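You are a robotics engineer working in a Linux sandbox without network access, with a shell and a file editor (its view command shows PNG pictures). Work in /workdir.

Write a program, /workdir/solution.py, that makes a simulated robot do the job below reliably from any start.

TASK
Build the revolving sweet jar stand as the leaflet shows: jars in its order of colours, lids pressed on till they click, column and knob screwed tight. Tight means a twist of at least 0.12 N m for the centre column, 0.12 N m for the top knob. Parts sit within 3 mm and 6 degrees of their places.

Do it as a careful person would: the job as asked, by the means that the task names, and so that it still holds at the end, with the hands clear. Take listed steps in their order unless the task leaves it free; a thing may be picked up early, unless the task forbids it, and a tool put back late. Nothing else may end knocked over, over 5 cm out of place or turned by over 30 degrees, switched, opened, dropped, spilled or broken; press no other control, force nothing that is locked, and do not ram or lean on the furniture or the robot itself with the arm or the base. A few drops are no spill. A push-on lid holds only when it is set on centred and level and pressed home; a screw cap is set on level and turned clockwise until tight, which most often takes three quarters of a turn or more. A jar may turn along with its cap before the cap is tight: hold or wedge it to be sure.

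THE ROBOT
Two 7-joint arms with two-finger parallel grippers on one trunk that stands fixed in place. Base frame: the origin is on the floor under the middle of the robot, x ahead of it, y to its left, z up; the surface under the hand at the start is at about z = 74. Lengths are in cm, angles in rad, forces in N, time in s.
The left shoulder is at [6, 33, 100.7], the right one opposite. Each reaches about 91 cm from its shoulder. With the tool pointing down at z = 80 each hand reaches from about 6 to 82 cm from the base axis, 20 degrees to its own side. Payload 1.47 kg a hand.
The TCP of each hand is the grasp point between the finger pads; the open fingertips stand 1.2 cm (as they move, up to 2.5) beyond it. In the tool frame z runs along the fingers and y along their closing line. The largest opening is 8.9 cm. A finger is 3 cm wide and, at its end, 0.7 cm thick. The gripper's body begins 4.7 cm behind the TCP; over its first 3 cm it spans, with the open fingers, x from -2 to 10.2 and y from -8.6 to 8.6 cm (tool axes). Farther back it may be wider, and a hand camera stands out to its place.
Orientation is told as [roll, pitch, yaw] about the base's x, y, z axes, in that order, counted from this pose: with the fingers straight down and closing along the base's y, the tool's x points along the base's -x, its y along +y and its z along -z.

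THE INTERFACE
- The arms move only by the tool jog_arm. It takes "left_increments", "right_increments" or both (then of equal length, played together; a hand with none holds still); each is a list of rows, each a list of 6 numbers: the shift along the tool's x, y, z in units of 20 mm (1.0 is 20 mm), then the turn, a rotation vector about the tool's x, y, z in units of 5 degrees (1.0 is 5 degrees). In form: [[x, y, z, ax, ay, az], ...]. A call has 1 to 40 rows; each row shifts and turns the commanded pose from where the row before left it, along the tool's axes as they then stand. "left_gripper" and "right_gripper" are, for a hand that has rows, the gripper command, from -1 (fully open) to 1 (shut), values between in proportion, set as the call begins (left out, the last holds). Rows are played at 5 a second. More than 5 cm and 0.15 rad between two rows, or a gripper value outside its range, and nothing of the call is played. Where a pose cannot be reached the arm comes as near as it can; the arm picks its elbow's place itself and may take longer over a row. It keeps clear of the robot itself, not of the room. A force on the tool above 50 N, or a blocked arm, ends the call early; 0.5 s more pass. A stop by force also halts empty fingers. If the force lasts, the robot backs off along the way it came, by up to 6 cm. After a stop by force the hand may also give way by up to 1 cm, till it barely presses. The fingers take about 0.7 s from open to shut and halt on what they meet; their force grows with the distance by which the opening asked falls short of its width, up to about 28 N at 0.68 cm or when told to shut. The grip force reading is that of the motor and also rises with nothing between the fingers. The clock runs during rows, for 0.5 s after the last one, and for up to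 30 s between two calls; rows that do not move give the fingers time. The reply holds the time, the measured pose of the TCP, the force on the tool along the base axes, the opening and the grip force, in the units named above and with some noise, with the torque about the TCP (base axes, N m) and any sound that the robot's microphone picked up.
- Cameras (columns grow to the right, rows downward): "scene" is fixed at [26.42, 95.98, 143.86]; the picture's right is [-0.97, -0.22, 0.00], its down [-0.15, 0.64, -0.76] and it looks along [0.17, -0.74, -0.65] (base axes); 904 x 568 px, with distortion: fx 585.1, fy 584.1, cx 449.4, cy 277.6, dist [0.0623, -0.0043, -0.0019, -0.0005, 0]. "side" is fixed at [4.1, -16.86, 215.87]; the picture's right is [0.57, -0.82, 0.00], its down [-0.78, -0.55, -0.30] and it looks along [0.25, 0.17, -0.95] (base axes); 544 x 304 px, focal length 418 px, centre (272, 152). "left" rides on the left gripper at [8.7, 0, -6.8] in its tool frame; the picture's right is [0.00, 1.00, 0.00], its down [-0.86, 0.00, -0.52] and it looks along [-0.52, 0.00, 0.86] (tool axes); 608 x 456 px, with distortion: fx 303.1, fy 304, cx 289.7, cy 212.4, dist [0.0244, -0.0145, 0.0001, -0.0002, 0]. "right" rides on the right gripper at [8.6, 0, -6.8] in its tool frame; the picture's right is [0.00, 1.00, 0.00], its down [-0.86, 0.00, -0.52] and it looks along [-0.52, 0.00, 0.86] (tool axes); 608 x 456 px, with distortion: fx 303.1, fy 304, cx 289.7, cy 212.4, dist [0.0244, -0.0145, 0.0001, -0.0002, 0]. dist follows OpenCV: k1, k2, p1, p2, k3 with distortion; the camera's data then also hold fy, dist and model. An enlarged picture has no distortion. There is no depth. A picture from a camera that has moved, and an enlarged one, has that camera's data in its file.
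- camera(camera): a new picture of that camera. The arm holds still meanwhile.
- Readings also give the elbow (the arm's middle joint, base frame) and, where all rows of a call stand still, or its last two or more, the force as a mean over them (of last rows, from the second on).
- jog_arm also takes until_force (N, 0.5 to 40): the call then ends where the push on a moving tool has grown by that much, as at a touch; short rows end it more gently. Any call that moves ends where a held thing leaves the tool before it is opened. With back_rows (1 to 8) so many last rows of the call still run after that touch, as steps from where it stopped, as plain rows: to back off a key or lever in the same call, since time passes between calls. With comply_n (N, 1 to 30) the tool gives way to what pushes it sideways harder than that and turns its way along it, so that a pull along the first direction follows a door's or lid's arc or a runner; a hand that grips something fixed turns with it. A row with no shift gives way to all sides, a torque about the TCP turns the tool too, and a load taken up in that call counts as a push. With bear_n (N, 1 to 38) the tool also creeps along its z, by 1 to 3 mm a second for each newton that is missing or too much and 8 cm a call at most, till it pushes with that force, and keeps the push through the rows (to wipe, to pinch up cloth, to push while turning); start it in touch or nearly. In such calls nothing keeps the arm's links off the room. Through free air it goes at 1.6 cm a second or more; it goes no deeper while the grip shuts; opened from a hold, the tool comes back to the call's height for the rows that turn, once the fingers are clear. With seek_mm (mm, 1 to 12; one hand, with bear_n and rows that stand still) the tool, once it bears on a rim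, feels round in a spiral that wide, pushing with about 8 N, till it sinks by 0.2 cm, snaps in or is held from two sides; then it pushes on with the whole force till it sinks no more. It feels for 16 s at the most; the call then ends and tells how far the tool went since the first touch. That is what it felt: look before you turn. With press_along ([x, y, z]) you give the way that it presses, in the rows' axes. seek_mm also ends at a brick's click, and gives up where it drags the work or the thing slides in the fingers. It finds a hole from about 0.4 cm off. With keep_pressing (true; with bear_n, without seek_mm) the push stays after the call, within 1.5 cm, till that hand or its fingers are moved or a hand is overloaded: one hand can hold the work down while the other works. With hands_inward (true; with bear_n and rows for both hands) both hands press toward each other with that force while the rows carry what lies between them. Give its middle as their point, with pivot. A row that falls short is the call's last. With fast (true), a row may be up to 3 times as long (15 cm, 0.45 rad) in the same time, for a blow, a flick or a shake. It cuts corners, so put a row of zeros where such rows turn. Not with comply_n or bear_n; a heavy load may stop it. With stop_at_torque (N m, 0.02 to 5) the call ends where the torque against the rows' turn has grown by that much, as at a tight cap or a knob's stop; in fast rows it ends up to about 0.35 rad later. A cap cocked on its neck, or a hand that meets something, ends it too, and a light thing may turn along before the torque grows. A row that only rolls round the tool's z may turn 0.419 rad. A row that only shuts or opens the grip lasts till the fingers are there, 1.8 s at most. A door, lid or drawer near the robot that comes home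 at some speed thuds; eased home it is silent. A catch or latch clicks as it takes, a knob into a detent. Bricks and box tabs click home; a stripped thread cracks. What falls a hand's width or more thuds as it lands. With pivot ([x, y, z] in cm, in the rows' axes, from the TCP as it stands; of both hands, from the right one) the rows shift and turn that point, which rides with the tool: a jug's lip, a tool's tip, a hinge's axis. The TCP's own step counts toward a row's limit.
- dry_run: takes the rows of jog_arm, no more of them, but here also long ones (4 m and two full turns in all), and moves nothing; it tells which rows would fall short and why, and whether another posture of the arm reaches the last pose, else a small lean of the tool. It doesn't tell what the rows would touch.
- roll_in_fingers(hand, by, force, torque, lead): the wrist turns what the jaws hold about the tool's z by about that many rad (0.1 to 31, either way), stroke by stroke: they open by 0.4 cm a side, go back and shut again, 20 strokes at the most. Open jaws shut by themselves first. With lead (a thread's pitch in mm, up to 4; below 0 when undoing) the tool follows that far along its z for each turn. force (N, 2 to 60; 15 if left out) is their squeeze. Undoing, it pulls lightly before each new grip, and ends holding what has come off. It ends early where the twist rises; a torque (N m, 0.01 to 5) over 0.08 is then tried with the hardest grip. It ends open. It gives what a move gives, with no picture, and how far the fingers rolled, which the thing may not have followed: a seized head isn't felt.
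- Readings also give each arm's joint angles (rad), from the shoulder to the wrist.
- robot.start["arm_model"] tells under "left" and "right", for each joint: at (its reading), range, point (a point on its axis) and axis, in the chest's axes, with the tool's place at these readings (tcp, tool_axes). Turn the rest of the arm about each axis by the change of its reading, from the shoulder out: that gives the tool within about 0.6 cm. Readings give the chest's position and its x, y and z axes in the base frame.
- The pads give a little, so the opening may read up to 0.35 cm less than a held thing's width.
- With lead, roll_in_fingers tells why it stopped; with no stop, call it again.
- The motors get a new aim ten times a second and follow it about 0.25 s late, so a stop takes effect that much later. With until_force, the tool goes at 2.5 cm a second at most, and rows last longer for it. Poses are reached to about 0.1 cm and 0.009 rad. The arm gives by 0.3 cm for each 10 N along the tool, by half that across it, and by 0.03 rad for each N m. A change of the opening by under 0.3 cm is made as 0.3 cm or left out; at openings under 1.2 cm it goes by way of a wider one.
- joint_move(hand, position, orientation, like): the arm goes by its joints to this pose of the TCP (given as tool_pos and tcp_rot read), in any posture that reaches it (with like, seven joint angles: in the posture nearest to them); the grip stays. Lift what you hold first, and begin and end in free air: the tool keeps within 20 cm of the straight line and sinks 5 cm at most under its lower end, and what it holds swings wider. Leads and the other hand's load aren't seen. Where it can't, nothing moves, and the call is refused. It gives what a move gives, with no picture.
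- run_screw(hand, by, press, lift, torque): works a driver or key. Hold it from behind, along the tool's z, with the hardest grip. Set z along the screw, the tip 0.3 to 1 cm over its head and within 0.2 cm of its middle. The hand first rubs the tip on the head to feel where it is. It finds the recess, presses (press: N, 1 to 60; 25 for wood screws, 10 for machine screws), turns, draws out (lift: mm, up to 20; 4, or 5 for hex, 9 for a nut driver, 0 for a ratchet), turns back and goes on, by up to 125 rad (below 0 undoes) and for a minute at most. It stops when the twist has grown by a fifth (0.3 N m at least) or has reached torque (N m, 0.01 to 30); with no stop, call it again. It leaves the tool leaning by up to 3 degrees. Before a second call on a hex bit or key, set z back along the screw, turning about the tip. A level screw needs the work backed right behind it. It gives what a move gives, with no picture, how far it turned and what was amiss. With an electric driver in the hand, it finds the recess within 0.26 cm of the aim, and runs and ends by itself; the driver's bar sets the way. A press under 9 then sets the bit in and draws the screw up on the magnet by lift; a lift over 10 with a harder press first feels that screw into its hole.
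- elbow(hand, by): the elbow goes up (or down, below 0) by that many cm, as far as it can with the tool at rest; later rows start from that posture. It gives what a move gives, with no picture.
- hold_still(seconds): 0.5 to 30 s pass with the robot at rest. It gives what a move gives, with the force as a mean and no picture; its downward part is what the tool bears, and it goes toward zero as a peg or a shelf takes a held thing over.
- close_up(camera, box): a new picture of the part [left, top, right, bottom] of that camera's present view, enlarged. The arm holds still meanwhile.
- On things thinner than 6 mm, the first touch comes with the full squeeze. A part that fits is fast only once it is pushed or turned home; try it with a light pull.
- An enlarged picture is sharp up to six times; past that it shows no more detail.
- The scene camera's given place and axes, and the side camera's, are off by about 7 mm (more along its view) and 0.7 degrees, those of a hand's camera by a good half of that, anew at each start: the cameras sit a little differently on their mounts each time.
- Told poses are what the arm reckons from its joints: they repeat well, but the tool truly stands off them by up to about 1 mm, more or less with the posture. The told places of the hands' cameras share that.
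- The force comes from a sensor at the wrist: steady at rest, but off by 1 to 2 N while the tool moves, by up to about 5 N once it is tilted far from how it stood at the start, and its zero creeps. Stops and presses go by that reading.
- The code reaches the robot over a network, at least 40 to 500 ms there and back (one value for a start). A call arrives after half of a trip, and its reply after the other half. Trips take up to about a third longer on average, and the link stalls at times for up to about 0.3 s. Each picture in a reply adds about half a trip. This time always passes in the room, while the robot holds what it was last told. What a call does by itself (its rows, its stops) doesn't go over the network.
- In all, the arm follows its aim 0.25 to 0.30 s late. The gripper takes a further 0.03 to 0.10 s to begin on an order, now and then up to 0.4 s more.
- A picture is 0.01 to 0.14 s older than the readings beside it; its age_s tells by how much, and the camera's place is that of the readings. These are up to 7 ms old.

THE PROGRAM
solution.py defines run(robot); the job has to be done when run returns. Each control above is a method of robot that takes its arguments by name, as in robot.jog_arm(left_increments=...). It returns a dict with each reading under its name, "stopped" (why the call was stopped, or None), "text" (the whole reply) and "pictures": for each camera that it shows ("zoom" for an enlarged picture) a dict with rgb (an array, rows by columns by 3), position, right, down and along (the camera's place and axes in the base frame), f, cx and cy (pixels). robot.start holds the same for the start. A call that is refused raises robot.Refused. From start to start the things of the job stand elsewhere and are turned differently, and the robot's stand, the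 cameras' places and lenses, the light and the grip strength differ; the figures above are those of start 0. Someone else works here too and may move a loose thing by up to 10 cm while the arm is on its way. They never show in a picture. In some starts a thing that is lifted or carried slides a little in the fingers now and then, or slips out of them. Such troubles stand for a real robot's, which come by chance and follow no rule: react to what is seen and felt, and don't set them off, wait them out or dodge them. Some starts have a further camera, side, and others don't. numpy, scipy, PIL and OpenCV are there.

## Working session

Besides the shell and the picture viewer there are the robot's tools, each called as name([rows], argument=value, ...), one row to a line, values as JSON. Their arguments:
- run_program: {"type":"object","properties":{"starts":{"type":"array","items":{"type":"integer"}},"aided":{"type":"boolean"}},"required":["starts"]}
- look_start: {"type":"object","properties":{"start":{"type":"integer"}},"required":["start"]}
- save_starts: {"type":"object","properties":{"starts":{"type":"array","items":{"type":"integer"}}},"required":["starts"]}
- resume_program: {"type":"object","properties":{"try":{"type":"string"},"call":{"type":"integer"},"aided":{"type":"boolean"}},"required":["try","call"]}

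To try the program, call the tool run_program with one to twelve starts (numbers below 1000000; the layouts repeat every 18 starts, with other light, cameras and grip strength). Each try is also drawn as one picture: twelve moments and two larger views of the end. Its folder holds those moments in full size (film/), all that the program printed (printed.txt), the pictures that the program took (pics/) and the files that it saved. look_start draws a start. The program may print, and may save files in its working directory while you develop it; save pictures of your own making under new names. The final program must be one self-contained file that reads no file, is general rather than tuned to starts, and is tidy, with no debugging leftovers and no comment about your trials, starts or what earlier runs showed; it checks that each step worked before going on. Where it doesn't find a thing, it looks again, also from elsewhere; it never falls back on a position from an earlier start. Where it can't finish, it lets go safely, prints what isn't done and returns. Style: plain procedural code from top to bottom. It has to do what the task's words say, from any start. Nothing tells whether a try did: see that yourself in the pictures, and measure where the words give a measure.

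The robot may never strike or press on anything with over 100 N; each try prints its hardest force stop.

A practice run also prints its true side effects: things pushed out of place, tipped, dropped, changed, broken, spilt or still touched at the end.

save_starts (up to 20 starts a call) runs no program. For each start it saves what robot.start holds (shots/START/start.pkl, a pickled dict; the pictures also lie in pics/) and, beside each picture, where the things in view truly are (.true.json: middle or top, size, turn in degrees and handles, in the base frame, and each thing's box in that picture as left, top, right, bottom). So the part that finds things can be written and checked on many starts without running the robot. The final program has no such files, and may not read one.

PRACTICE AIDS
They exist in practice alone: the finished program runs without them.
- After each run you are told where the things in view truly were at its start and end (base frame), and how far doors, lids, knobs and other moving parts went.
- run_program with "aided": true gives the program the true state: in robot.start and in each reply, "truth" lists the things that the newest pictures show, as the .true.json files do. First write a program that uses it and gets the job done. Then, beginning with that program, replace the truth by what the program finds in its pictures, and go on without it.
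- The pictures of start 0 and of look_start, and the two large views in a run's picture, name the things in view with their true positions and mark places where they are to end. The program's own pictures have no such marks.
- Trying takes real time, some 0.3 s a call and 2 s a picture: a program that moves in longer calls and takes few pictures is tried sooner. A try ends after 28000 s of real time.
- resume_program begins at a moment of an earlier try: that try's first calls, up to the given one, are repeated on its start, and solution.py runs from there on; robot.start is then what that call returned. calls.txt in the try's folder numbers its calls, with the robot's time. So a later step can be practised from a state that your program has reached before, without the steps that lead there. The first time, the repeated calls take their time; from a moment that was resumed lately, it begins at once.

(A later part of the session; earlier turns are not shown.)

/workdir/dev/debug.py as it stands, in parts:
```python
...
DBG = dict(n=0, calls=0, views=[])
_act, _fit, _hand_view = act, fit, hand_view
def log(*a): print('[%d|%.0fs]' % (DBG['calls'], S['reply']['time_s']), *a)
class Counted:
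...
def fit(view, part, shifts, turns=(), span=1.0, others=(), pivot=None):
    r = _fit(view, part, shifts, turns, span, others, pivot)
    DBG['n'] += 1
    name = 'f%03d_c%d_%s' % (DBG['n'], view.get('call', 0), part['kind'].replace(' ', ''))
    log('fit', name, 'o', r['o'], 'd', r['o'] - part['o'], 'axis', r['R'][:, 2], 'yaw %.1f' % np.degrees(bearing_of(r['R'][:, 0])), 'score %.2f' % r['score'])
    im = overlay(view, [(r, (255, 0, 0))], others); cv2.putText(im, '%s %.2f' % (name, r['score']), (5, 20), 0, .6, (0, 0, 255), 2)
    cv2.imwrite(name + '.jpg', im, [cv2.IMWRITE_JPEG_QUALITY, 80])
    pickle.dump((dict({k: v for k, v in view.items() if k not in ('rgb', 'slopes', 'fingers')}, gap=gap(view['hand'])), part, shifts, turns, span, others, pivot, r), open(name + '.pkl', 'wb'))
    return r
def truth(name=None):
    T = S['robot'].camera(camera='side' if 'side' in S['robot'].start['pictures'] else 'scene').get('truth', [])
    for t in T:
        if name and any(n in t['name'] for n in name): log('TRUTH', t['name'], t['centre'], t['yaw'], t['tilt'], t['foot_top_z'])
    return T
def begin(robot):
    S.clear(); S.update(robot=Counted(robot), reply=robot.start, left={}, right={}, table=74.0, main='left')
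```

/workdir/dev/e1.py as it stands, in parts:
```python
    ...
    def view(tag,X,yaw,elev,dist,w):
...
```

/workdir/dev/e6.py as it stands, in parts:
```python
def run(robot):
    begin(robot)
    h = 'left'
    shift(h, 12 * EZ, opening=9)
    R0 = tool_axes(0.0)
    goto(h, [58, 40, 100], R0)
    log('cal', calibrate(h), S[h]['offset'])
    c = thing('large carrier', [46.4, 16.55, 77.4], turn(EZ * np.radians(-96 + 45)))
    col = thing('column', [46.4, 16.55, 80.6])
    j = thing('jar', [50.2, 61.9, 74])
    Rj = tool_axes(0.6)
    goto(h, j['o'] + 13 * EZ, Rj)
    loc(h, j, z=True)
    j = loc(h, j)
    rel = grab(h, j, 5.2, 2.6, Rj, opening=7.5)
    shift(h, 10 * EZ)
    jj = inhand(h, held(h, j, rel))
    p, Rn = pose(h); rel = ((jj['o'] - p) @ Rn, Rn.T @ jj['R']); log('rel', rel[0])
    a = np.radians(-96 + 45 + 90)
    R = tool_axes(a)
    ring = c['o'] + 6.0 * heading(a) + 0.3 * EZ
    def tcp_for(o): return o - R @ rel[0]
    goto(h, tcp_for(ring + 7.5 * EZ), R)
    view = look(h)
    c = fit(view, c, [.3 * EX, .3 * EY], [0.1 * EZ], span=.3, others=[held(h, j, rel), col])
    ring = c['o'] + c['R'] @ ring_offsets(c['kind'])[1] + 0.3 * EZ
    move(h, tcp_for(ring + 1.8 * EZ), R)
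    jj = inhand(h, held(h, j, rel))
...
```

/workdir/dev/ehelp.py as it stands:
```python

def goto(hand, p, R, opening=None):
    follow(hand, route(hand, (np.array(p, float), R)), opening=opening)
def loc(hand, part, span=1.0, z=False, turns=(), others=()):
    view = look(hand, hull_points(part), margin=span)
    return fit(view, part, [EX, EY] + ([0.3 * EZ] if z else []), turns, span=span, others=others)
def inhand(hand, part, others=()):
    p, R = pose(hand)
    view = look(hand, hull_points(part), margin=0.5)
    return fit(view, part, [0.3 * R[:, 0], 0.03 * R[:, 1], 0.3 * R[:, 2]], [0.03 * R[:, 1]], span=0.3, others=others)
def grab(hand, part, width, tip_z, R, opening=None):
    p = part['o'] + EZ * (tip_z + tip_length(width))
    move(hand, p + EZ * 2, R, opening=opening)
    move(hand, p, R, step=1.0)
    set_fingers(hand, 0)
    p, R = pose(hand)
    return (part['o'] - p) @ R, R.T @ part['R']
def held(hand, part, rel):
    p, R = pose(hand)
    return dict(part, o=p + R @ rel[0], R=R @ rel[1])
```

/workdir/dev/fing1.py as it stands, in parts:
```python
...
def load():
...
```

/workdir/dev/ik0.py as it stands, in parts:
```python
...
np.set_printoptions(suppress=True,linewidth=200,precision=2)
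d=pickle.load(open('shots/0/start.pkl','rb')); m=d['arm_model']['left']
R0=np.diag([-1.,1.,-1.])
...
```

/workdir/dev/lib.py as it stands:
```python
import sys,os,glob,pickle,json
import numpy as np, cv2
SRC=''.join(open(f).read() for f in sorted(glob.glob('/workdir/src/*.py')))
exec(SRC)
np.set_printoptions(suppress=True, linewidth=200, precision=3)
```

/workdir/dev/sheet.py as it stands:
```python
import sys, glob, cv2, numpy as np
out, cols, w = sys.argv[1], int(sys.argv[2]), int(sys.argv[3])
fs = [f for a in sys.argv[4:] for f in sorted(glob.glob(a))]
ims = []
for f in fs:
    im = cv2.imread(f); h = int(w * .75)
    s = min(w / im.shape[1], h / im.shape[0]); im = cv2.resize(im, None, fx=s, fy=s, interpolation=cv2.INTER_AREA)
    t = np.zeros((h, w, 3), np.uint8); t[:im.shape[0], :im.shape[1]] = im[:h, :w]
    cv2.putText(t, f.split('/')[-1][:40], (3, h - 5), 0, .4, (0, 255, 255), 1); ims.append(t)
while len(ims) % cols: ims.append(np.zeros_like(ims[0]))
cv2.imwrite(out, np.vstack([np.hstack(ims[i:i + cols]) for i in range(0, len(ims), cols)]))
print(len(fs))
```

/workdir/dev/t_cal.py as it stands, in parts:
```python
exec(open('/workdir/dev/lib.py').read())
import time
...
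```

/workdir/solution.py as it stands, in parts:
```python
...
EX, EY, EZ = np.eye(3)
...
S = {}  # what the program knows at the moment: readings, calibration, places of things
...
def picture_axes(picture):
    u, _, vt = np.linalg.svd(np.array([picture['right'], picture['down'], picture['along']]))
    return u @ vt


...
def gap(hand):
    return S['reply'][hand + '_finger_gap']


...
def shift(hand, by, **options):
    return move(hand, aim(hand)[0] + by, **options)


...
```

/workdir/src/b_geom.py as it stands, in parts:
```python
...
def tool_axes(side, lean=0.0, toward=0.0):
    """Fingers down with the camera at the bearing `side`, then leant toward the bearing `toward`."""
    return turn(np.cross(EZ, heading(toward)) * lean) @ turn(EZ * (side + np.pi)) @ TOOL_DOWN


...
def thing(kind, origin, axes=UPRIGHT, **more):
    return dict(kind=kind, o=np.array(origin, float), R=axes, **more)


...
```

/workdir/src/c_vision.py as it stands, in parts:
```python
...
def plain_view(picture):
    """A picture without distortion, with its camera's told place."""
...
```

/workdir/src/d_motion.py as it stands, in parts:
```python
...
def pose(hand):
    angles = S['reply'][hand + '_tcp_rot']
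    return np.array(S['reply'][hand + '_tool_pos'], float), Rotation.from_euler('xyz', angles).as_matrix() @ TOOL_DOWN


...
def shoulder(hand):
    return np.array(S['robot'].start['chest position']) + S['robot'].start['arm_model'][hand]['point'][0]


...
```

resume_program(try="009_start0", call=21, aided=true)

```text
start 0: the program crashed; ended at 39 s after 2 calls; force stops 0; side effects: none; picture: runs/010_start0/film.png
truly, at the start (base frame, cm): jar stand foot middle [46.5, 16.5, 77.8], turned -102.0 degrees; thrust bearing middle [66.9, 23.0, 74.5], turned -74.0 degrees; large jar carrier middle [47.5, 39.1, 75.5], turned -96.0 degrees; red sweet jar middle [50.2, 61.9, 77.1], turned 146.0 degrees; yellow sweet jar middle [42.4, -10.6, 77.1], turned -84.0 degrees; green sweet jar middle [41.3, 55.4, 77.1], turned 166.0 degrees; purple sweet jar middle [30.4, -32.6, 77.1], turned 35.0 degrees; thrust bearing middle [44.5, 2.7, 74.5], turned 79.0 degrees; small jar carrier middle [56.5, -10.9, 75.5], turned 96.0 degrees; orange sweet jar middle [30.7, 37.8, 77.1], turned -112.0 degrees; blue sweet jar middle [53.7, -29.5, 77.1], turned -105.0 degrees; white sweet jar middle [30.1, -12.9, 77.1], turned -152.0 degrees; centre column middle [58.3, 21.0, 80.3], turned -90.0 degrees; top knob middle [60.6, 13.3, 75.3], turned -28.0 degrees; jar lid middle [66.2, 32.1, 75.3], turned -67.0 degrees; jar lid middle [32.5, 21.7, 75.3], turned 115.0 degrees
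truly, at the end (base frame, cm): jar stand foot middle [46.5, 16.5, 77.8], turned -102.0 degrees; thrust bearing middle [66.9, 23.0, 74.5], turned -74.0 degrees; large jar carrier middle [47.5, 39.1, 75.5], turned -96.0 degrees; red sweet jar middle [50.2, 61.9, 77.1], turned 146.0 degrees; yellow sweet jar middle [42.4, -10.6, 77.1], turned -84.0 degrees; green sweet jar middle [41.3, 55.4, 77.1], turned 166.0 degrees; purple sweet jar middle [30.4, -32.6, 77.1], turned 35.0 degrees; thrust bearing middle [46.4, 16.5, 76.9], turned -158.0 degrees; small jar carrier middle [56.5, -10.9, 75.5], turned 96.0 degrees; orange sweet jar middle [30.7, 37.8, 77.1], turned -112.0 degrees; blue sweet jar middle [53.7, -29.5, 77.1], turned -105.0 degrees; white sweet jar middle [30.1, -12.9, 77.1], turned -152.0 degrees; centre column middle [58.3, 21.0, 80.3], turned -90.0 degrees; top knob middle [60.6, 13.3, 75.3], turned -28.0 degrees; jar lid middle [66.2, 32.1, 75.3], turned -67.0 degrees; jar lid middle [32.5, 21.7, 75.3], turned 115.0 degrees
[1|35s] jog_ l 5 {'left_gripper': -1.0} [46.3, 16.66, 91.13] [-0.002, -0.01, -0.966] F [0.1, -0.7, 0.2] T [0.09, 0.02, -0.01] gap 8.88 0.0 q7 2.583 el 130 
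[2|39s] jog_ l 16  [58.05, 40.02, 100.12] [-0.003, -0.001, 3.14] F [-0.3, -0.2, 0.3] T [0.02, -0.05, 0.0] gap 8.88 0.0 q7 -0.255 el 128 
Traceback (most recent call last):
  File "solution.py", line 601, in run
    log('cal', calibrate(h), S[h]['offset'])
               ~~~~~~~~~^^^
  File "solution.py", line 373, in calibrate
    wide = S['robot'].start['pictures'][hand]
           ~~~~~~~~~~~~~~~~~~~~~~~~~~~~^^^^^^
KeyError: 'left'
```

```bash
cd /workdir && cut -c1-250 runs/010_start0/printed.txt | head -60; cat runs/009_start0/calls.txt | tail -25 | cut -c1-100;  python3 dev/sheet.py v/s.jpg 4 456 'runs/010_start0/f0*.jpg'
```

```text
[1|35s] jog_ l 5 {'left_gripper': -1.0} [46.3, 16.66, 91.13] [-0.002, -0.01, -0.966] F [0.1, -0.7, 0.2] T [0.09, 0.02, -0.01] gap 8.88 0.0 q7 2.583 el 130 
[2|39s] jog_ l 16  [58.05, 40.02, 100.12] [-0.003, -0.001, 3.14] F [-0.3, -0.2, 0.3] T [0.02, -0.05, 0.0] gap 8.88 0.0 q7 -0.255 el 128 
Traceback (most recent call last):
  File "solution.py", line 601, in run
    log('cal', calibrate(h), S[h]['offset'])
               ~~~~~~~~~^^^
  File "solution.py", line 373, in calibrate
    wide = S['robot'].start['pictures'][hand]
           ~~~~~~~~~~~~~~~~~~~~~~~~~~~~^^^^^^
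KeyError: 'left'
47 63.5 s close_up
48 65.5 s jog_arm
49 65.6 s close_up
50 68.4 s jog_arm
51 141.2 s roll_in_fingers
52 141.3 s camera
53 142.7 s jog_arm
54 144.1 s jog_arm
55 145.6 s jog_arm
56 147.1 s jog_arm
57 148.5 s jog_arm
58 149.9 s jog_arm
59 151.4 s jog_arm
60 151.5 s camera
61 153.0 s jog_arm
62 154.5 s jog_arm
63 156.0 s jog_arm
64 157.4 s jog_arm
65 158.9 s jog_arm
66 160.3 s jog_arm
67 161.8 s jog_arm
68 163.3 s jog_arm
69 164.7 s jog_arm
70 164.9 s camera
71 166.0 s jog_armTraceback (most recent call last):
  File "/workdir/dev/sheet.py", line 11, in <module>
    cv2.imwrite(out, np.vstack([np.hstack(ims[i:i + cols]) for i in range(0, len(ims), cols)]))
                     ~~~~~~~~~^^^^^^^^^^^^^^^^^^^^^^^^^^^^^^^^^^^^^^^^^^^^^^^^^^^^^^^^^^^^^^^^
    return _nx.concatenate(arrs, 0, dtype=dtype, casting=casting)
           ~~~~~~~~~~~~~~~^^^^^^^^^^^^^^^^^^^^^^^^^^^^^^^^^^^^^^^
ValueError: need at least one array to concatenate
```

```bash
cd /workdir && python3 - <<'EOF'
import re
s=open('src/c_vision.py').read()
s=s.replace("""    wide = S['robot'].start['pictures'][hand]
""","""    wide = S['robot'].camera(camera=hand)['pictures'][hand]
""")
open('src/c_vision.py','w').write(s)
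s=open('src/d_motion.py').read()
s=s.replace("""    return np.array(S['robot'].start['chest position']) + S['robot'].start['arm_model'][hand]['point'][0]
""","""    return S[hand]['shoulder']
""")
open('src/d_motion.py','w').write(s)
s=open('dev/debug.py').read()
s=s.replace("left={}, right={},","left=dict(shoulder=np.array([6,33,100.7])), right=dict(shoulder=np.array([6,-33,100.7])),")
s=s.replace("camera='side' if 'side' in S['robot'].start['pictures'] else 'scene'","camera='scene'")
open('dev/debug.py','w').write(s)
import pickle
d=pickle.load(open('shots/0/start.pkl','rb')); print(d['arm_model']['left'])
EOF
cat src/*.py dev/debug.py dev/ehelp.py dev/e6.py > solution.py
```

```text
{'at': [1.57481, -0.50492, -1.15611, 2.09684, -0.47909, 1.29695, -2.53212], 'range': [[-3.05433, 3.05433], [-2.02458, 2.05949], [-3.05433, 3.05433], [-0.05236, 3.15905], [-3.05433, 3.05433], [-1.65806, 3.10669], [-3.05433, 3.05433]], 'point': [[6.0, 33.0, 0.0], [6.0, 33.0, 0.0], [6.06, 47.17, 25.64], [10.85, 45.3, 26.67], [41.46, 28.29, 24.02], [41.46, 28.29, 24.02], [47.69, 23.94, 14.31]], 'axis': [[0.0, 0.0, -1.0], [1.0, -0.004, 0.0], [-0.0019, -0.4837, -0.8752], [0.4061, 0.7994, -0.4427], [-0.7893, 0.551, 0.2709], [0.5727, 0.8198, 0.0012], [-0.0004, -0.0012, 1.0]], 'slides': [False, False, False, False, False, False, False], 'tcp': [47.7, 23.96, -0.67], 'tool_axes': [[-1.0, 0.0003, -0.0004], [0.0003, 1.0, 0.0012], [0.0004, 0.0012, -1.0]]}
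```

resume_program(try="009_start0", call=71, aided=true)

```text
start 0: the program ran to its end; ended at 234 s after 57 calls; force stops 0; side effects: none; picture: runs/011_start0/film.png
truly, at the start (base frame, cm): jar stand foot middle [46.5, 16.5, 77.8], turned -102.0 degrees; thrust bearing middle [66.9, 23.0, 74.5], turned -74.0 degrees; large jar carrier middle [47.5, 39.1, 75.5], turned -96.0 degrees; red sweet jar middle [50.2, 61.9, 77.1], turned 146.0 degrees; yellow sweet jar middle [42.4, -10.6, 77.1], turned -84.0 degrees; green sweet jar middle [41.3, 55.4, 77.1], turned 166.0 degrees; purple sweet jar middle [30.4, -32.6, 77.1], turned 35.0 degrees; thrust bearing middle [44.5, 2.7, 74.5], turned 79.0 degrees; small jar carrier middle [56.5, -10.9, 75.5], turned 96.0 degrees; orange sweet jar middle [30.7, 37.8, 77.1], turned -112.0 degrees; blue sweet jar middle [53.7, -29.5, 77.1], turned -105.0 degrees; white sweet jar middle [30.1, -12.9, 77.1], turned -152.0 degrees; centre column middle [58.3, 21.0, 80.3], turned -90.0 degrees; top knob middle [60.6, 13.3, 75.3], turned -28.0 degrees; jar lid middle [66.2, 32.1, 75.3], turned -67.0 degrees; jar lid middle [32.5, 21.7, 75.3], turned 115.0 degrees
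truly, at the end (base frame, cm): jar stand foot middle [46.5, 16.5, 77.8], turned -102.0 degrees; thrust bearing middle [66.9, 23.0, 74.5], turned -74.0 degrees; large jar carrier middle [46.4, 16.5, 78.9], turned -96.0 degrees; red sweet jar middle [51.3, 62.9, 77.1], turned 144.0 degrees; yellow sweet jar middle [42.4, -10.6, 77.1], turned -84.0 degrees; green sweet jar middle [41.3, 55.4, 77.1], turned 166.0 degrees; purple sweet jar middle [30.4, -32.6, 77.1], turned 35.0 degrees; small jar carrier middle [56.5, -10.9, 75.5], turned 96.0 degrees; orange sweet jar middle [30.7, 37.8, 77.1], turned -112.0 degrees; blue sweet jar middle [53.7, -29.5, 77.1], turned -105.0 degrees; white sweet jar middle [30.1, -12.9, 77.1], turned -152.0 degrees; centre column middle [46.5, 16.5, 86.9], turned -90.0 degrees; top knob middle [60.6, 13.3, 75.3], turned -28.0 degrees; jar lid middle [51.5, 20.8, 79.5], turned -31.0 degrees; jar lid middle [32.5, 21.7, 75.3], turned 115.0 degrees; jar lid middle [32.7, -4.6, 75.3], turned -63.0 degrees
 0.918 el 129 
[41|216s] jog_ l 3  [52.28, 21.27, 85.99] [0.003, 0.0, -2.459] F [-0.1, -0.2, 0.3] T [0.0, -0.02, -0.01] gap 1.76 28.2 q7 0.918 el 129 
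[42|218s] jog_ l 3  [52.27, 21.27, 85.88] [0.003, 0.0, -2.459] F [-0.2, -0.5, 0.0] T [0.04, -0.04, 0.0] gap 1.76 27.6 q7 0.918 el 129 
[43|219s] jog_ l 3  [52.27, 21.27, 85.79] [0.005, 0.0, -2.459] F [0.0, -0.5, 0.2] T [0.05, 0.01, 0.0] gap 1.76 28.0 q7 0.918 el 129 
[44|220s] jog_ l 3  [52.28, 21.29, 85.67] [0.005, 0.0, -2.459] F [0.0, -1.0, 0.2] T [0.12, 0.0, -0.01] gap 1.76 27.9 q7 0.918 el 129 
[45|222s] jog_ l 3  [52.29, 21.29, 85.57] [0.005, 0.0, -2.459] F [-0.1, -0.7, -0.1] T [0.07, -0.01, -0.01] gap 1.76 27.9 q7 0.918 el 129 
[46|223s] jog_ l 3  [52.28, 21.29, 85.45] [0.005, 0.0, -2.459] F [-0.5, -0.8, -0.5] T [0.09, -0.08, -0.01] gap 1.76 27.9 q7 0.918 el 129 
[47|224s] jog_ l 3  [52.3, 21.27, 85.28] [0.005, 0.0, -2.459] F [-0.5, -0.6, -0.4] T [0.07, -0.08, -0.01] gap 1.76 28.0 q7 0.916 el 129 
[48|225s] jog_ l 3  [52.32, 21.26, 85.15] [0.005, 0.0, -2.459] F [-0.3, -0.8, 0.0] T [0.08, -0.04, -0.01] gap 1.76 27.8 q7 0.916 el 129 
[49|227s] jog_ l 3  [52.3, 21.28, 85.04] [0.003, 0.0, -2.459] F [-0.1, -0.5, 0.1] T [0.05, 0.0, -0.01] gap 1.76 27.2 q7 0.916 el 129 
[50|228s] jog_ l 3  [52.29, 21.28, 84.95] [0.003, 0.0, -2.459] F [0.2, -0.6, 0.3] T [0.06, 0.02, -0.01] gap 1.76 28.1 q7 0.916 el 129 
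[51|229s] jog_ l 3  [52.3, 21.3, 84.86] [0.003, 0.0, -2.459] F [0.2, -0.4, 0.3] T [0.02, 0.03, -0.02] gap 1.76 27.9 q7 0.916 el 128 
[52|230s] jog_ l 3  [52.28, 21.27, 84.76] [0.003, 0.0, -2.459] F [0.3, -0.4, 0.4] T [0.04, 0.04, -0.02] gap 1.76 28.2 q7 0.916 el 128 
[53|230s] fit f012_c53_lid o [52.26 21.21 81.03] d [ 0.   -0.01 -0.07] axis [ 0. -0.  1.] yaw 39.4 score 0.71
[54|232s] jog_ l 1 {'left_gripper': 0.0990990990990992} [52.29, 21.27, 84.78] [0.005, 0.0, -2.459] F [0.3, -0.4, 0.4] T [0.03, 0.03, -0.01] gap 4.05 0.0 q7 0.916 el 128 
[55|233s] jog_ l 3  [52.26, 21.28, 90.75] [0.005, 0.002, -2.459] F [-0.7, -0.7, 0.1] T [0.08, -0.1, -0.02] gap 4.05 0.0 q7 0.923 el 129 
[56|233s] fit f013_c56_lid o [53.24 22.21 82.96] d [ 1.05  1.   -0.14] axis [0. 0. 1.] yaw 0.0 score 0.35
[57|233s] TRUTH large jar carrier [46.4, 16.5, 78.9] -96.0 0 [77.4, 80.4]
[57|233s] TRUTH red sweet jar [51.3, 62.9, 77.1] 144.0 0 [74.0, 80.2]
[57|233s] TRUTH jar lid [51.5, 20.8, 79.5] -31.0 11 [77.7, 81.3]
[57|233s] TRUTH jar lid [32.5, 21.7, 75.3] 115.0 0 [74.0, 76.6]
[57|233s] TRUTH jar lid [32.7, -4.6, 75.3] -63.0 0 [74.0, 76.6]
```

```bash
cd /workdir && cut -c1-250 runs/011_start0/printed.txt | head -50; python3 dev/sheet.py v/s.jpg 4 456 'runs/011_start0/f0*.jpg'
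```

```text
[1|168s] jog_ l 5 {'left_gripper': -1.0} [46.4, 16.52, 101.55] [-0.007, -0.005, 2.836] F [0.5, -0.6, -0.2] T [0.07, 0.08, 0.0] gap 8.88 0.0 q7 0.084 el 130 
[2|170s] jog_ l 9  [58.03, 39.96, 100.0] [-0.002, -0.003, -3.14] F [0.0, -0.5, 0.0] T [0.05, 0.02, 0.01] gap 8.88 0.0 q7 -0.159 el 129 
[5|170s] cal 0.7243589743589743 [ 0.46  0.28 -0.5   0.01  0.01 -0.  ]
[6|174s] jog_ l 9  [50.15, 61.92, 87.03] [0.002, -0.003, -2.545] F [-0.3, -0.9, 0.3] T [0.11, -0.05, -0.01] gap 8.88 0.0 q7 -0.099 el 127 
[7|174s] fit f001_c7_jar o [50.1  61.78 73.69] d [-0.1  -0.12 -0.31] axis [0. 0. 1.] yaw 0.0 score 0.55
[8|174s] fit f002_c8_jar o [50.19 61.89 74.  ] d [-0.01 -0.01  0.  ] axis [0. 0. 1.] yaw 0.0 score 0.52
[9|175s] jog_ l 3 {'left_gripper': -0.689189189189189} [50.05, 61.82, 80.84] [0.0, -0.007, -2.536] F [-0.3, -0.6, 0.5] T [0.07, -0.03, -0.01] gap 7.48 0.1 q7 -0.133 el 125 
[10|177s] jog_ l 3  [50.21, 61.9, 78.76] [-0.003, 0.007, -2.545] F [-0.3, -0.2, 0.0] T [0.01, -0.04, 0.0] gap 7.48 0.1 q7 -0.152 el 124 
[11|178s] jog_ l 1 {'left_gripper': 1.0} [50.28, 61.94, 78.79] [-0.003, 0.007, -2.545] F [0.2, -0.2, -0.1] T [0.04, -0.02, -0.01] gap 5.12 27.5 q7 -0.152 el 124 
[12|180s] jog_ l 4  [50.28, 62.0, 88.73] [-0.005, 0.003, -2.545] F [-0.1, -0.4, 0.1] T [0.02, 0.0, 0.0] gap 0.0 17.7 q7 -0.08 el 127 ['stopped in row 4 (left hand): the held thing left the tool; the commanded pose is now the measured one']
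[13|180s] fit f003_c13_jar o [49.26 61.98 83.71] d [-0.91  0.03 -0.23] axis [ 0. -0.  1.] yaw 0.0 score 0.13
[13|180s] rel [-0.87 -0.53  5.02]
[14|184s] jog_ l 14  [52.07, 20.52, 90.17] [-0.002, 0.002, -2.463] F [0.0, 0.0, 0.5] T [-0.02, 0.01, -0.01] gap 0.0 18.9 q7 0.942 el 129 
[15|184s] fit f004_c15_largecarrier o [46.56 16.62 77.4 ] d [0.16 0.07 0.  ] axis [0. 0. 1.] yaw -50.0 score 0.84
[16|187s] jog_ l 3  [52.17, 20.48, 84.55] [-0.002, 0.002, -2.463] F [0.2, -0.6, -0.2] T [0.07, 0.04, -0.01] gap 0.0 19.4 q7 0.937 el 128 
[17|187s] fit f005_c17_jar o [50.49 20.41 79.86] d [-0.67  0.05  0.33] axis [0.01 0.01 1.  ] yaw 4.7 score 0.14
[18|190s] jog_ l 11 {'until_force': 4} [52.16, 20.61, 82.46] [-0.002, 0.002, -2.463] F [0.0, -0.4, 0.0] T [0.04, 0.01, 0.0] gap 0.0 18.6 q7 0.934 el 128 
[19|192s] jog_ l 1 {'left_gripper': -0.5765765765765765} [52.17, 20.61, 82.45] [-0.002, 0.002, -2.463] F [-0.2, -0.4, 0.2] T [0.05, -0.03, -0.01] gap 7.0 0.1 q7 0.934 el 128 
[20|193s] jog_ l 3  [52.11, 20.66, 89.48] [-0.002, 0.002, -2.463] F [-0.2, 0.0, -0.5] T [-0.02, -0.01, 0.0] gap 7.0 0.0 q7 0.939 el 129 
[21|193s] fit f006_c21_jar o [51.77 20.7  77.8 ] d [0.62 0.22 0.1 ] axis [0. 0. 1.] yaw 0.0 score 0.30
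[22|193s] TRUTH large jar carrier [46.4, 16.5, 78.9] -96.0 0 [77.4, 80.4]
[22|193s] TRUTH red sweet jar [51.3, 62.9, 77.1] 144.0 0 [74.0, 80.2]
[23|194s] jog_ l 2  [52.17, 20.63, 94.51] [-0.002, 0.002, -2.463] F [-0.4, -0.5, 0.0] T [0.06, -0.05, -0.01] gap 7.0 0.2 q7 0.942 el 130 
[24|196s] jog_ l 7  [66.17, 32.2, 93.9] [0.003, -0.005, -3.138] F [0.3, -0.6, -0.1] T [0.07, 0.05, -0.01] gap 7.0 0.2 q7 -0.007 el 124 
[25|198s] jog_ l 5 {'left_gripper': -0.12612612612612595} [66.23, 32.09, 82.99] [0.003, -0.003, -3.138] F [-0.1, -0.7, 0.2] T [0.08, 0.0, 0.0] gap 5.0 0.1 q7 -0.012 el 122 
[26|198s] fit f007_c26_lid o [66.26 32.04 74.08] d [ 0.06 -0.06  0.08] axis [0. 0. 1.] yaw 0.0 score 0.99
[27|198s] fit f008_c27_lid o [66.21 32.05 74.  ] d [ 0.01 -0.05  0.  ] axis [0. 0. 1.] yaw 0.0 score 0.89
[28|200s] jog_ l 2 {'left_gripper': 0.0990990990990992} [66.27, 32.07, 79.84] [0.002, 0.007, -3.139] F [-0.4, -0.6, 0.6] T [0.07, -0.05, 0.0] gap 4.0 0.1 q7 -0.012 el 121 
[29|201s] jog_ l 3  [66.29, 31.96, 77.72] [0.004, -0.004, 3.136] F [-0.1, -0.5, 0.3] T [0.06, -0.01, -0.01] gap 4.0 0.1 q7 -0.021 el 120 
[30|202s] jog_ l 1 {'left_gripper': 1.0} [66.27, 32.04, 77.74] [0.004, -0.004, 3.136] F [-0.2, -0.4, 0.1] T [0.05, -0.02, 0.0] gap 1.76 27.9 q7 -0.023 el 120 
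[31|204s] jog_ l 6  [66.14, 31.96, 90.71] [0.004, -0.005, 3.136] F [-0.4, -0.4, -1.2] T [0.03, -0.06, -0.01] gap 1.76 27.9 q7 -0.01 el 124 
[32|204s] fit f009_c32_lid o [66.08 31.93 87.05] d [-0.   -0.03  0.08] axis [ 0. -0.  1.] yaw -0.0 score 0.78
[32|204s] rel [-0.04  0.01  3.66]
[33|207s] jog_ l 7  [51.84, 20.61, 92.41] [-0.004, 0.003, -2.458] F [-0.6, -0.4, -0.1] T [0.04, -0.09, 0.0] gap 1.76 27.7 q7 0.949 el 130 
[34|207s] fit f010_c34_jar o [52.19 21.21 77.8 ] d [0.42 0.52 0.  ] axis [0. 0. 1.] yaw 0.0 score 0.33
[35|208s] jog_ l 2  [52.27, 21.28, 88.25] [-0.002, 0.005, -2.46] F [0.0, -0.4, -0.2] T [0.03, 0.0, -0.01] gap 1.76 27.9 q7 0.93 el 129 
[36|208s] fit f011_c36_lid o [52.21 21.25 84.54] d [-0.05 -0.01 -0.05] axis [ 0.   -0.01  1.  ] yaw 39.4 score 0.70
[37|212s] jog_ l 18 {'until_force': 3} [52.26, 21.28, 86.42] [0.005, 0.0, -2.459] F [0.0, -0.5, 0.2] T [0.05, 0.0, -0.01] gap 1.76 28.3 q7 0.918 el 129 
[38|212s] TRUTH large jar carrier [46.4, 16.5, 78.9] -96.0 0 [77.4, 80.4]
[38|212s] TRUTH red sweet jar [51.3, 62.9, 77.1] 144.0 0 [74.0, 80.2]
[38|212s] TRUTH jar lid [52.2, 21.2, 84.0] -28.0 0 [82.7, 85.3]
[38|212s] TRUTH jar lid [32.5, 21.7, 75.3] 115.0 0 [74.0, 76.6]
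[38|212s] TRUTH jar lid [32.7, -4.6, 75.3] -63.0 0 [74.0, 76.6]
[39|214s] jog_ l 3  [52.26, 21.27, 86.3] [0.005, 0.0, -2.459] F [0.0, -0.7, -0.1] T [0.09, 0.0, 0.0] gap 1.76 27.3 q7 0.918 el 129 
[40|215s] jog_ l 3  [52.29, 21.29, 86.1] [0.003, 0.0, -2.459] F [-0.1, -0.4, 0.0] T [0.03, -0.01, -0.01] gap 1.76 27.7 q7 0.918 el 129 
[41|216s] jog_ l 3  [52.28, 21.27, 85.99] [0.003, 0.0, -2.459] F [-0.1, -0.2, 0.3] T [0.0, -0.02, -0.01] gap 1.76 28.2 q7 0.918 el 129 
[42|218s] jog_ l 3  [52.27, 21.27, 85.88] [0.003, 0.0, -2.459] F [-0.2, -0.5, 0.0] T [0.04, -0.04, 0.0] gap 1.76 27.6 q7 0.918 el 129 
[43|219s] jog_ l 3  [52.27, 21.27, 85.79] [0.005, 0.0, -2.459] F [0.0, -0.5, 0.2] T [0.05, 0.01, 0.0] gap 1.76 28.0 q7 0.918 el 129 
[44|220s] jog_ l 3  [52.28, 21.29, 85.67] [0.005, 0.0, -2.459] F [0.0, -1.0, 0.2] T [0.12, 0.0, -0.01] gap 1.76 27.9 q7 0.918 el 129 
[45|222s] jog_ l 3  [52.29, 21.29, 85.57] [0.005, 0.0, -2.459] F [-0.1, -0.7, -0.1] T [0.07, -0.01, -0.01] gap 1.76 27.9 q7 0.918 el 129 
13
```

View /workdir/v/s.jpg

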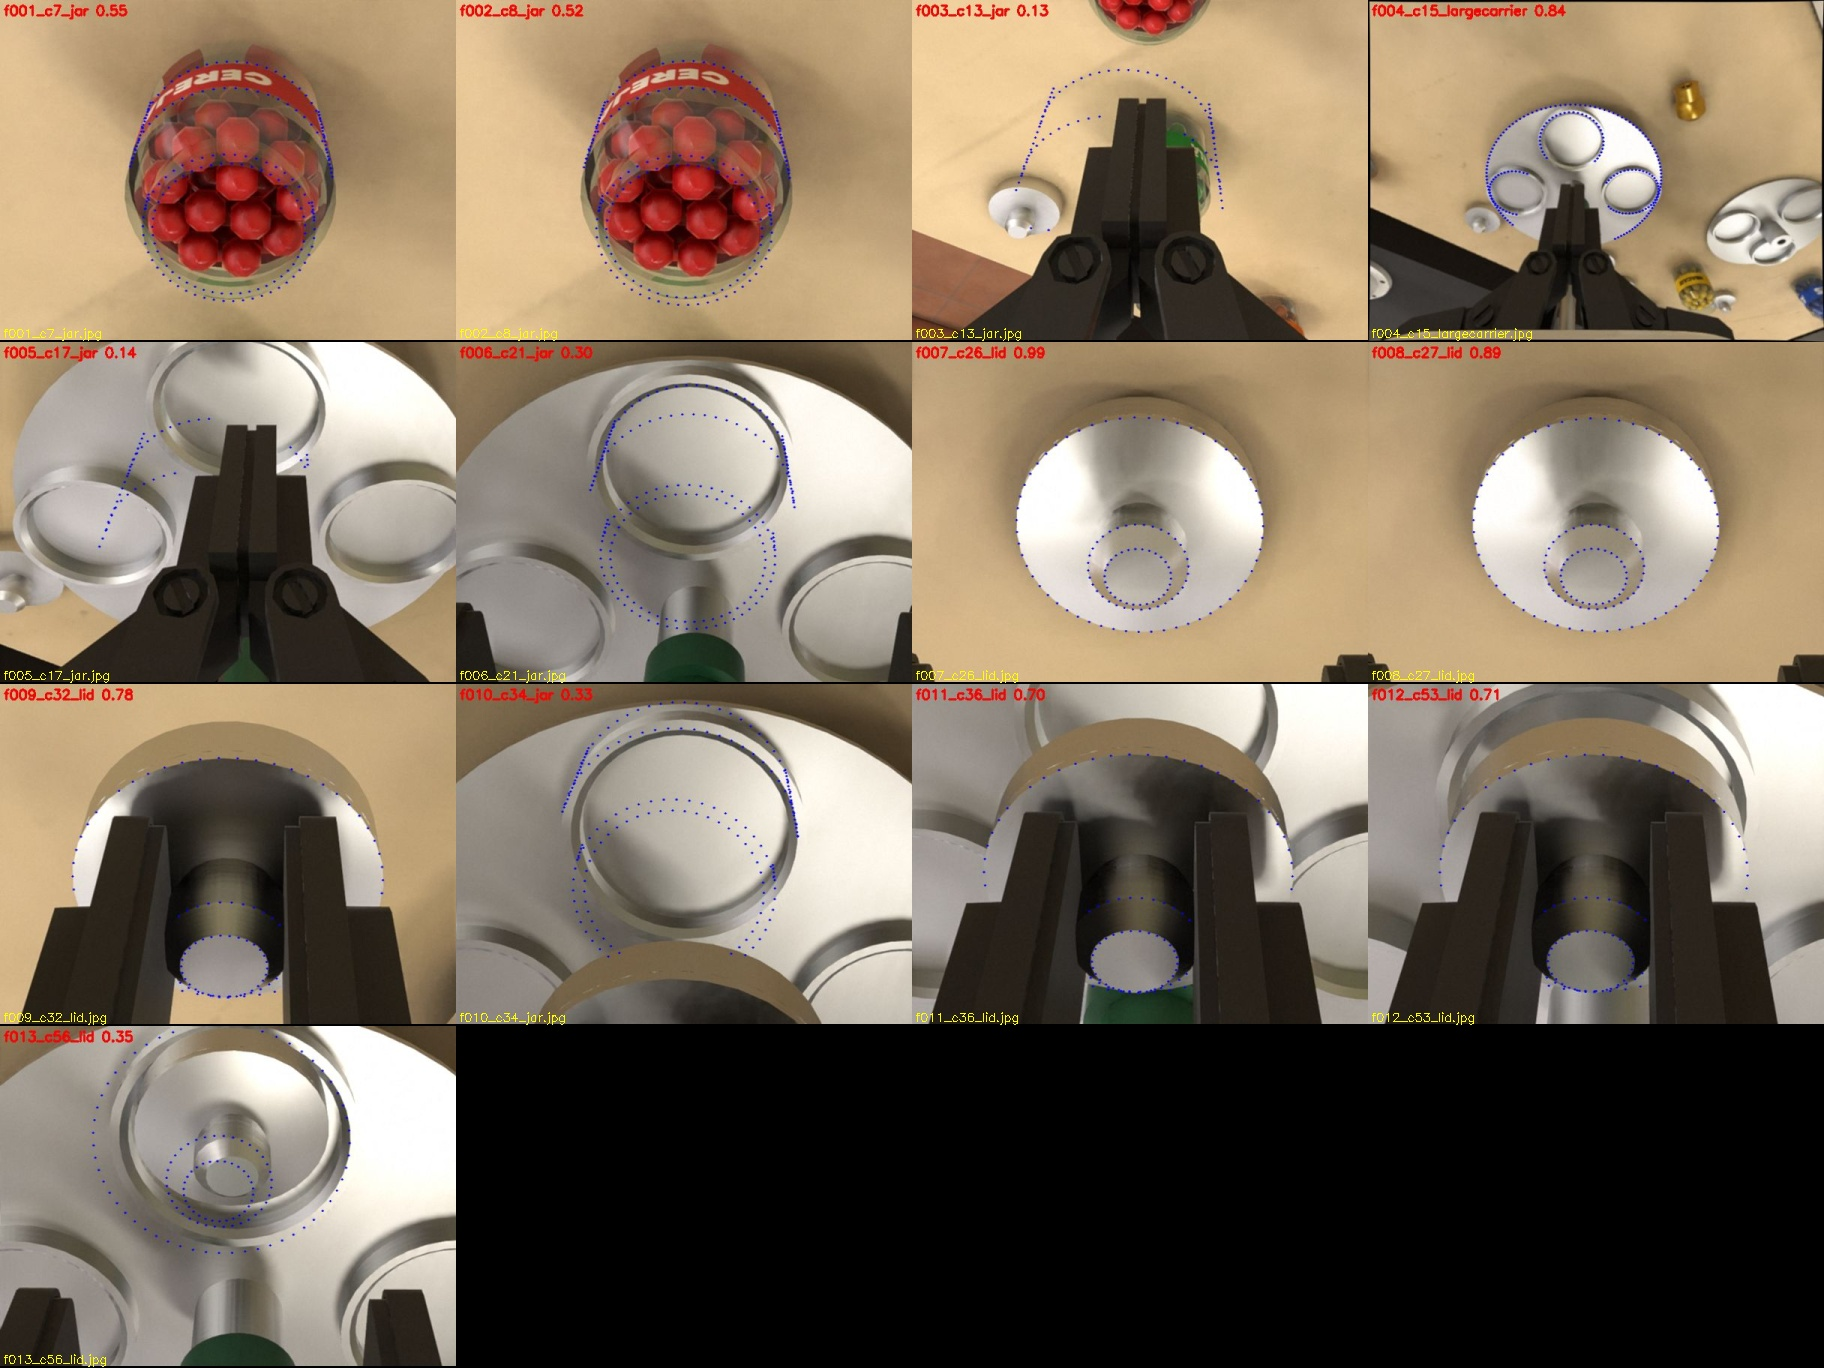

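```bash
cd /workdir && cat > dev/e7.py <<'EOF'
def run(robot):
    begin(robot)
    h = 'left'
    for k in range(10):
        shift(h, 1.0 * EZ)
        truth(['red'])
        if k % 3 == 0: robot.camera(camera=h)
EOF
cat src/*.py dev/debug.py dev/ehelp.py dev/e7.py > solution.py; grep -n "" runs/011_start0/calls.txt | sed -n 80,86p
```

```text
80:80 175.4 s jog_arm
81:81 176.6 s jog_arm
82:82 178.4 s jog_arm
83:83 179.9 s jog_arm
84:84 180.0 s close_up
85:85 184.4 s jog_arm
86:86 184.5 s camera
```

resume_program(try="011_start0", call=82, aided=true)

```text
start 0: the program ran to its end; ended at 190 s after 24 calls; force stops 0; side effects: cj jar red is still touched; picture: runs/012_start0/film.png
truly, at the start (base frame, cm): jar stand foot middle [46.5, 16.5, 77.8], turned -102.0 degrees; thrust bearing middle [66.9, 23.0, 74.5], turned -74.0 degrees; large jar carrier middle [47.5, 39.1, 75.5], turned -96.0 degrees; red sweet jar middle [50.2, 61.9, 77.1], turned 146.0 degrees; yellow sweet jar middle [42.4, -10.6, 77.1], turned -84.0 degrees; green sweet jar middle [41.3, 55.4, 77.1], turned 166.0 degrees; purple sweet jar middle [30.4, -32.6, 77.1], turned 35.0 degrees; thrust bearing middle [44.5, 2.7, 74.5], turned 79.0 degrees; small jar carrier middle [56.5, -10.9, 75.5], turned 96.0 degrees; orange sweet jar middle [30.7, 37.8, 77.1], turned -112.0 degrees; blue sweet jar middle [53.7, -29.5, 77.1], turned -105.0 degrees; white sweet jar middle [30.1, -12.9, 77.1], turned -152.0 degrees; centre column middle [58.3, 21.0, 80.3], turned -90.0 degrees; top knob middle [60.6, 13.3, 75.3], turned -28.0 degrees; jar lid middle [66.2, 32.1, 75.3], turned -67.0 degrees; jar lid middle [32.5, 21.7, 75.3], turned 115.0 degrees
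truly, at the end (base frame, cm): jar stand foot middle [46.5, 16.5, 77.8], turned -102.0 degrees; thrust bearing middle [66.9, 23.0, 74.5], turned -74.0 degrees; large jar carrier middle [46.4, 16.5, 78.9], turned -96.0 degrees; red sweet jar middle [50.2, 61.9, 87.1], turned 146.0 degrees; yellow sweet jar middle [42.4, -10.6, 77.1], turned -84.0 degrees; green sweet jar middle [41.3, 55.4, 77.1], turned 166.0 degrees; purple sweet jar middle [30.4, -32.6, 77.1], turned 35.0 degrees; small jar carrier middle [56.5, -10.9, 75.5], turned 96.0 degrees; orange sweet jar middle [30.7, 37.8, 77.1], turned -112.0 degrees; blue sweet jar middle [53.7, -29.5, 77.1], turned -105.0 degrees; white sweet jar middle [30.1, -12.9, 77.1], turned -152.0 degrees; centre column middle [46.5, 16.5, 86.9], turned -90.0 degrees; top knob middle [60.6, 13.3, 75.3], turned -28.0 degrees; jar lid middle [66.2, 32.1, 75.3], turned -67.0 degrees; jar lid middle [32.5, 21.7, 75.3], turned 115.0 degrees; jar lid middle [32.7, -4.6, 75.3], turned -63.0 degrees
[1|179s] jog_ l 1  [50.26, 61.97, 79.75] [-0.003, 0.005, -2.545] F [-0.1, -0.6, -1.6] T [0.06, 0.0, 0.0] gap 5.12 27.8 q7 -0.145 el 125 
[2|179s] TRUTH red sweet jar [50.2, 62.0, 78.1] 146.0 0 [75.0, 81.2]
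[3|181s] jog_ l 1  [50.3, 61.98, 80.81] [-0.004, 0.007, -2.545] F [-0.4, -0.2, -1.4] T [0.01, -0.07, -0.02] gap 5.12 27.8 q7 -0.136 el 125 
[4|181s] TRUTH red sweet jar [50.2, 62.0, 79.1] 146.0 0 [76.0, 82.2]
[5|182s] jog_ l 1  [50.24, 61.92, 81.82] [-0.003, 0.005, -2.545] F [-0.1, -0.3, -1.5] T [0.02, 0.0, -0.01] gap 5.12 27.9 q7 -0.129 el 126 
[6|182s] TRUTH red sweet jar [50.2, 61.9, 80.1] 146.0 0 [77.0, 83.2]
[7|183s] jog_ l 1  [50.3, 61.94, 82.77] [-0.003, 0.005, -2.545] F [0.1, 0.0, -1.2] T [-0.04, 0.02, -0.01] gap 5.12 28.1 q7 -0.12 el 126 
[8|183s] TRUTH red sweet jar [50.2, 61.9, 81.1] 146.0 0 [78.0, 84.2]
[9|184s] jog_ l 1  [50.29, 61.97, 83.79] [-0.003, 0.005, -2.545] F [-0.3, -0.6, -0.9] T [0.06, -0.04, 0.0] gap 5.12 27.4 q7 -0.113 el 126 
[10|184s] TRUTH red sweet jar [50.3, 61.9, 82.1] 146.0 0 [79.0, 85.2]
[11|185s] jog_ l 1  [50.31, 61.96, 84.73] [-0.003, 0.005, -2.545] F [0.2, -0.4, -1.5] T [0.03, 0.04, 0.0] gap 5.12 27.8 q7 -0.106 el 126 
[12|185s] TRUTH red sweet jar [50.3, 61.9, 83.1] 146.0 0 [80.0, 86.2]
[13|186s] jog_ l 1  [50.29, 61.91, 85.81] [-0.003, 0.005, -2.545] F [0.3, -0.2, -1.8] T [0.01, 0.05, -0.01] gap 5.12 27.8 q7 -0.099 el 127 
[14|186s] TRUTH red sweet jar [50.2, 61.9, 84.1] 146.0 0 [81.0, 87.2]
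[15|187s] jog_ l 1  [50.3, 61.94, 86.74] [-0.003, 0.005, -2.545] F [0.0, -0.1, -1.4] T [-0.01, 0.0, -0.01] gap 5.12 27.6 q7 -0.093 el 127 
[16|187s] TRUTH red sweet jar [50.2, 61.9, 85.1] 146.0 0 [82.0, 88.2]
[17|188s] jog_ l 1  [50.27, 61.97, 87.75] [-0.003, 0.005, -2.545] F [0.1, -0.7, -1.6] T [0.09, 0.01, -0.01] gap 5.12 27.4 q7 -0.087 el 127 
[18|188s] TRUTH red sweet jar [50.2, 61.9, 86.1] 146.0 0 [83.0, 89.2]
[19|190s] jog_ l 1  [50.31, 61.97, 88.74] [-0.003, 0.005, -2.545] F [-0.1, -0.3, -1.7] T [0.02, -0.01, -0.02] gap 5.12 27.1 q7 -0.082 el 127 
[20|190s] TRUTH red sweet jar [50.2, 61.9, 87.1] 146.0 0 [84.0, 90.2]
```

```bash
cd /workdir && python3 - <<'EOF'
s=open('dev/debug.py').read()
s=s.replace("""def log(*a): print('[%d|%.0fs]' % (DBG['calls'], S['reply']['time_s']), *a)""","""LOG = open('log.txt', 'w')
def log(*a): print('[%d|%.0fs]' % (DBG['calls'], S['reply']['time_s']), *a, file=LOG, flush=True)""")
open('dev/debug.py','w').write(s)
s=open('dev/e6.py').read()
a=s.index("    shift(h, 12 * EZ"); b=s.index("    c = thing(")
s=s[:a]+"""    R0 = tool_axes(0.0)
    fake_cal(h, [0.46, 0.285, -0.46, 0.0075, 0.0075, -0.002])
"""+s[b:]
a=s.index("    Rj = "); b=s.index("    jj = inhand")
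s=s[:a]+"""    p, Rn = pose(h)
    rel = (np.array([0, 0, 4.8]), Rn.T)
"""+s[b:]
s=s.replace("def run(robot):","""def fake_cal(h, off):
    wide = S['robot'].camera(camera=h)['pictures'][h]
    p, R = pose(h); v = plain_view(wide)
    S[h].update({'lens': dict(f=wide['f'], c=np.array([wide['cx'], wide['cy']]), size=np.array([608., 456])), 'mount': (v['C'] - p) @ R, 'mount axes': v['A'] @ R, 'offset': np.array(off)})
def run(robot):""")
open('dev/e8.py','w').write(s)
import pickle,glob
exec(open('dev/lib.py').read())
v=pickle.load(open(glob.glob('runs/011_start0/f001*.pkl')[0],'rb'))[0]
import json
print(sorted(glob.glob('runs/011_start0/pics/*'))[:12])
EOF
ls runs/011_start0/pics | head -20
```

```text
['runs/011_start0/pics/092_left.json', 'runs/011_start0/pics/092_left.png', 'runs/011_start0/pics/093_zoom.json', 'runs/011_start0/pics/093_zoom.png', 'runs/011_start0/pics/094_zoom.json', 'runs/011_start0/pics/094_zoom.png', 'runs/011_start0/pics/096_zoom.json', 'runs/011_start0/pics/096_zoom.png', 'runs/011_start0/pics/097_zoom.json', 'runs/011_start0/pics/097_zoom.png', 'runs/011_start0/pics/103_zoom.json', 'runs/011_start0/pics/103_zoom.png']
092_left.json
092_left.png
093_zoom.json
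093_zoom.png
094_zoom.json
094_zoom.png
096_zoom.json
096_zoom.png
097_zoom.json
097_zoom.png
103_zoom.json
103_zoom.png
105_left.json
105_left.png
108_zoom.json
108_zoom.png
112_zoom.json
112_zoom.png
113_scene.json
113_scene.png
```

```bash
cd /workdir && df -h . | tail -1; python3 - <<'EOF'
exec(open('dev/lib.py').read())
v=pickle.load(open(glob.glob('runs/011_start0/f001*.pkl')[0],'rb'))[0]
j=json.load(open('runs/011_start0/pics/096_zoom.json'))
A=picture_axes(j); 
off=np.r_[A@(v['C']-j['position']), Rotation.from_matrix((v['A']@A.T).T).as_rotvec()]
print(list(np.round(off,5)))
s=open('dev/e8.py').read().replace("[0.46, 0.285, -0.46, 0.0075, 0.0075, -0.002]", str([float(x) for x in np.round(off,5)]))
open('dev/e8.py','w').write(s)
s=open('dev/debug.py').read()
s=s.replace("gap=gap(view['hand']))","gap=gap(view['hand']), jpg=cv2.imencode('.jpg', view['rgb'], [cv2.IMWRITE_JPEG_QUALITY, 96])[1], fing=cv2.imencode('.png', view['fingers'])[1])")
open('dev/debug.py','w').write(s)
open('dev/lib.py','a').write('''
def load_fit(f):
    v, *rest = pickle.load(open(f, 'rb'))
    v.update(rgb=cv2.imdecode(v['jpg'], 1), fingers=cv2.imdecode(v['fing'], 0), slopes={})
    return (v, *rest)
''')
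EOF
cat src/*.py dev/debug.py dev/ehelp.py dev/e8.py > solution.py; tail -1 runs/012_start0/calls.txt
```

```text
/dev/vda        252G  1.9G   80G   3% /
[np.float64(0.46463), np.float64(0.28242), np.float64(-0.50131), np.float64(0.01155), np.float64(0.01029), np.float64(-0.00408)]
106 189.8 s camera
```

resume_program(try="012_start0", call=106, aided=true)

```text
start 0: the program ran to its end; ended at 241 s after 46 calls; force stops 0; side effects: none; picture: runs/013_start0/film.png
truly, at the start (base frame, cm): jar stand foot middle [46.5, 16.5, 77.8], turned -102.0 degrees; thrust bearing middle [66.9, 23.0, 74.5], turned -74.0 degrees; large jar carrier middle [47.5, 39.1, 75.5], turned -96.0 degrees; red sweet jar middle [50.2, 61.9, 77.1], turned 146.0 degrees; yellow sweet jar middle [42.4, -10.6, 77.1], turned -84.0 degrees; green sweet jar middle [41.3, 55.4, 77.1], turned 166.0 degrees; purple sweet jar middle [30.4, -32.6, 77.1], turned 35.0 degrees; thrust bearing middle [44.5, 2.7, 74.5], turned 79.0 degrees; small jar carrier middle [56.5, -10.9, 75.5], turned 96.0 degrees; orange sweet jar middle [30.7, 37.8, 77.1], turned -112.0 degrees; blue sweet jar middle [53.7, -29.5, 77.1], turned -105.0 degrees; white sweet jar middle [30.1, -12.9, 77.1], turned -152.0 degrees; centre column middle [58.3, 21.0, 80.3], turned -90.0 degrees; top knob middle [60.6, 13.3, 75.3], turned -28.0 degrees; jar lid middle [66.2, 32.1, 75.3], turned -67.0 degrees; jar lid middle [32.5, 21.7, 75.3], turned 115.0 degrees
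truly, at the end (base frame, cm): jar stand foot middle [46.5, 16.5, 77.8], turned -102.0 degrees; thrust bearing middle [66.9, 23.0, 74.5], turned -74.0 degrees; large jar carrier middle [46.5, 16.5, 79.0], turned -98.0 degrees; red sweet jar middle [51.5, 20.3, 80.7], turned 143.0 degrees; yellow sweet jar middle [42.4, -10.6, 77.1], turned -84.0 degrees; green sweet jar middle [41.3, 55.4, 77.1], turned 166.0 degrees; purple sweet jar middle [30.4, -32.6, 77.1], turned 35.0 degrees; small jar carrier middle [56.5, -10.9, 75.5], turned 96.0 degrees; orange sweet jar middle [30.7, 37.8, 77.1], turned -112.0 degrees; blue sweet jar middle [53.7, -29.5, 77.1], turned -105.0 degrees; white sweet jar middle [30.1, -12.9, 77.1], turned -152.0 degrees; centre column middle [46.5, 16.5, 86.9], turned -90.0 degrees; top knob middle [60.6, 13.3, 75.3], turned -28.0 degrees; jar lid middle [51.6, 20.4, 84.4], turned -35.0 degrees; jar lid middle [32.5, 21.7, 75.3], turned 115.0 degrees; jar lid middle [32.7, -4.6, 75.3], turned -63.0 degrees
```

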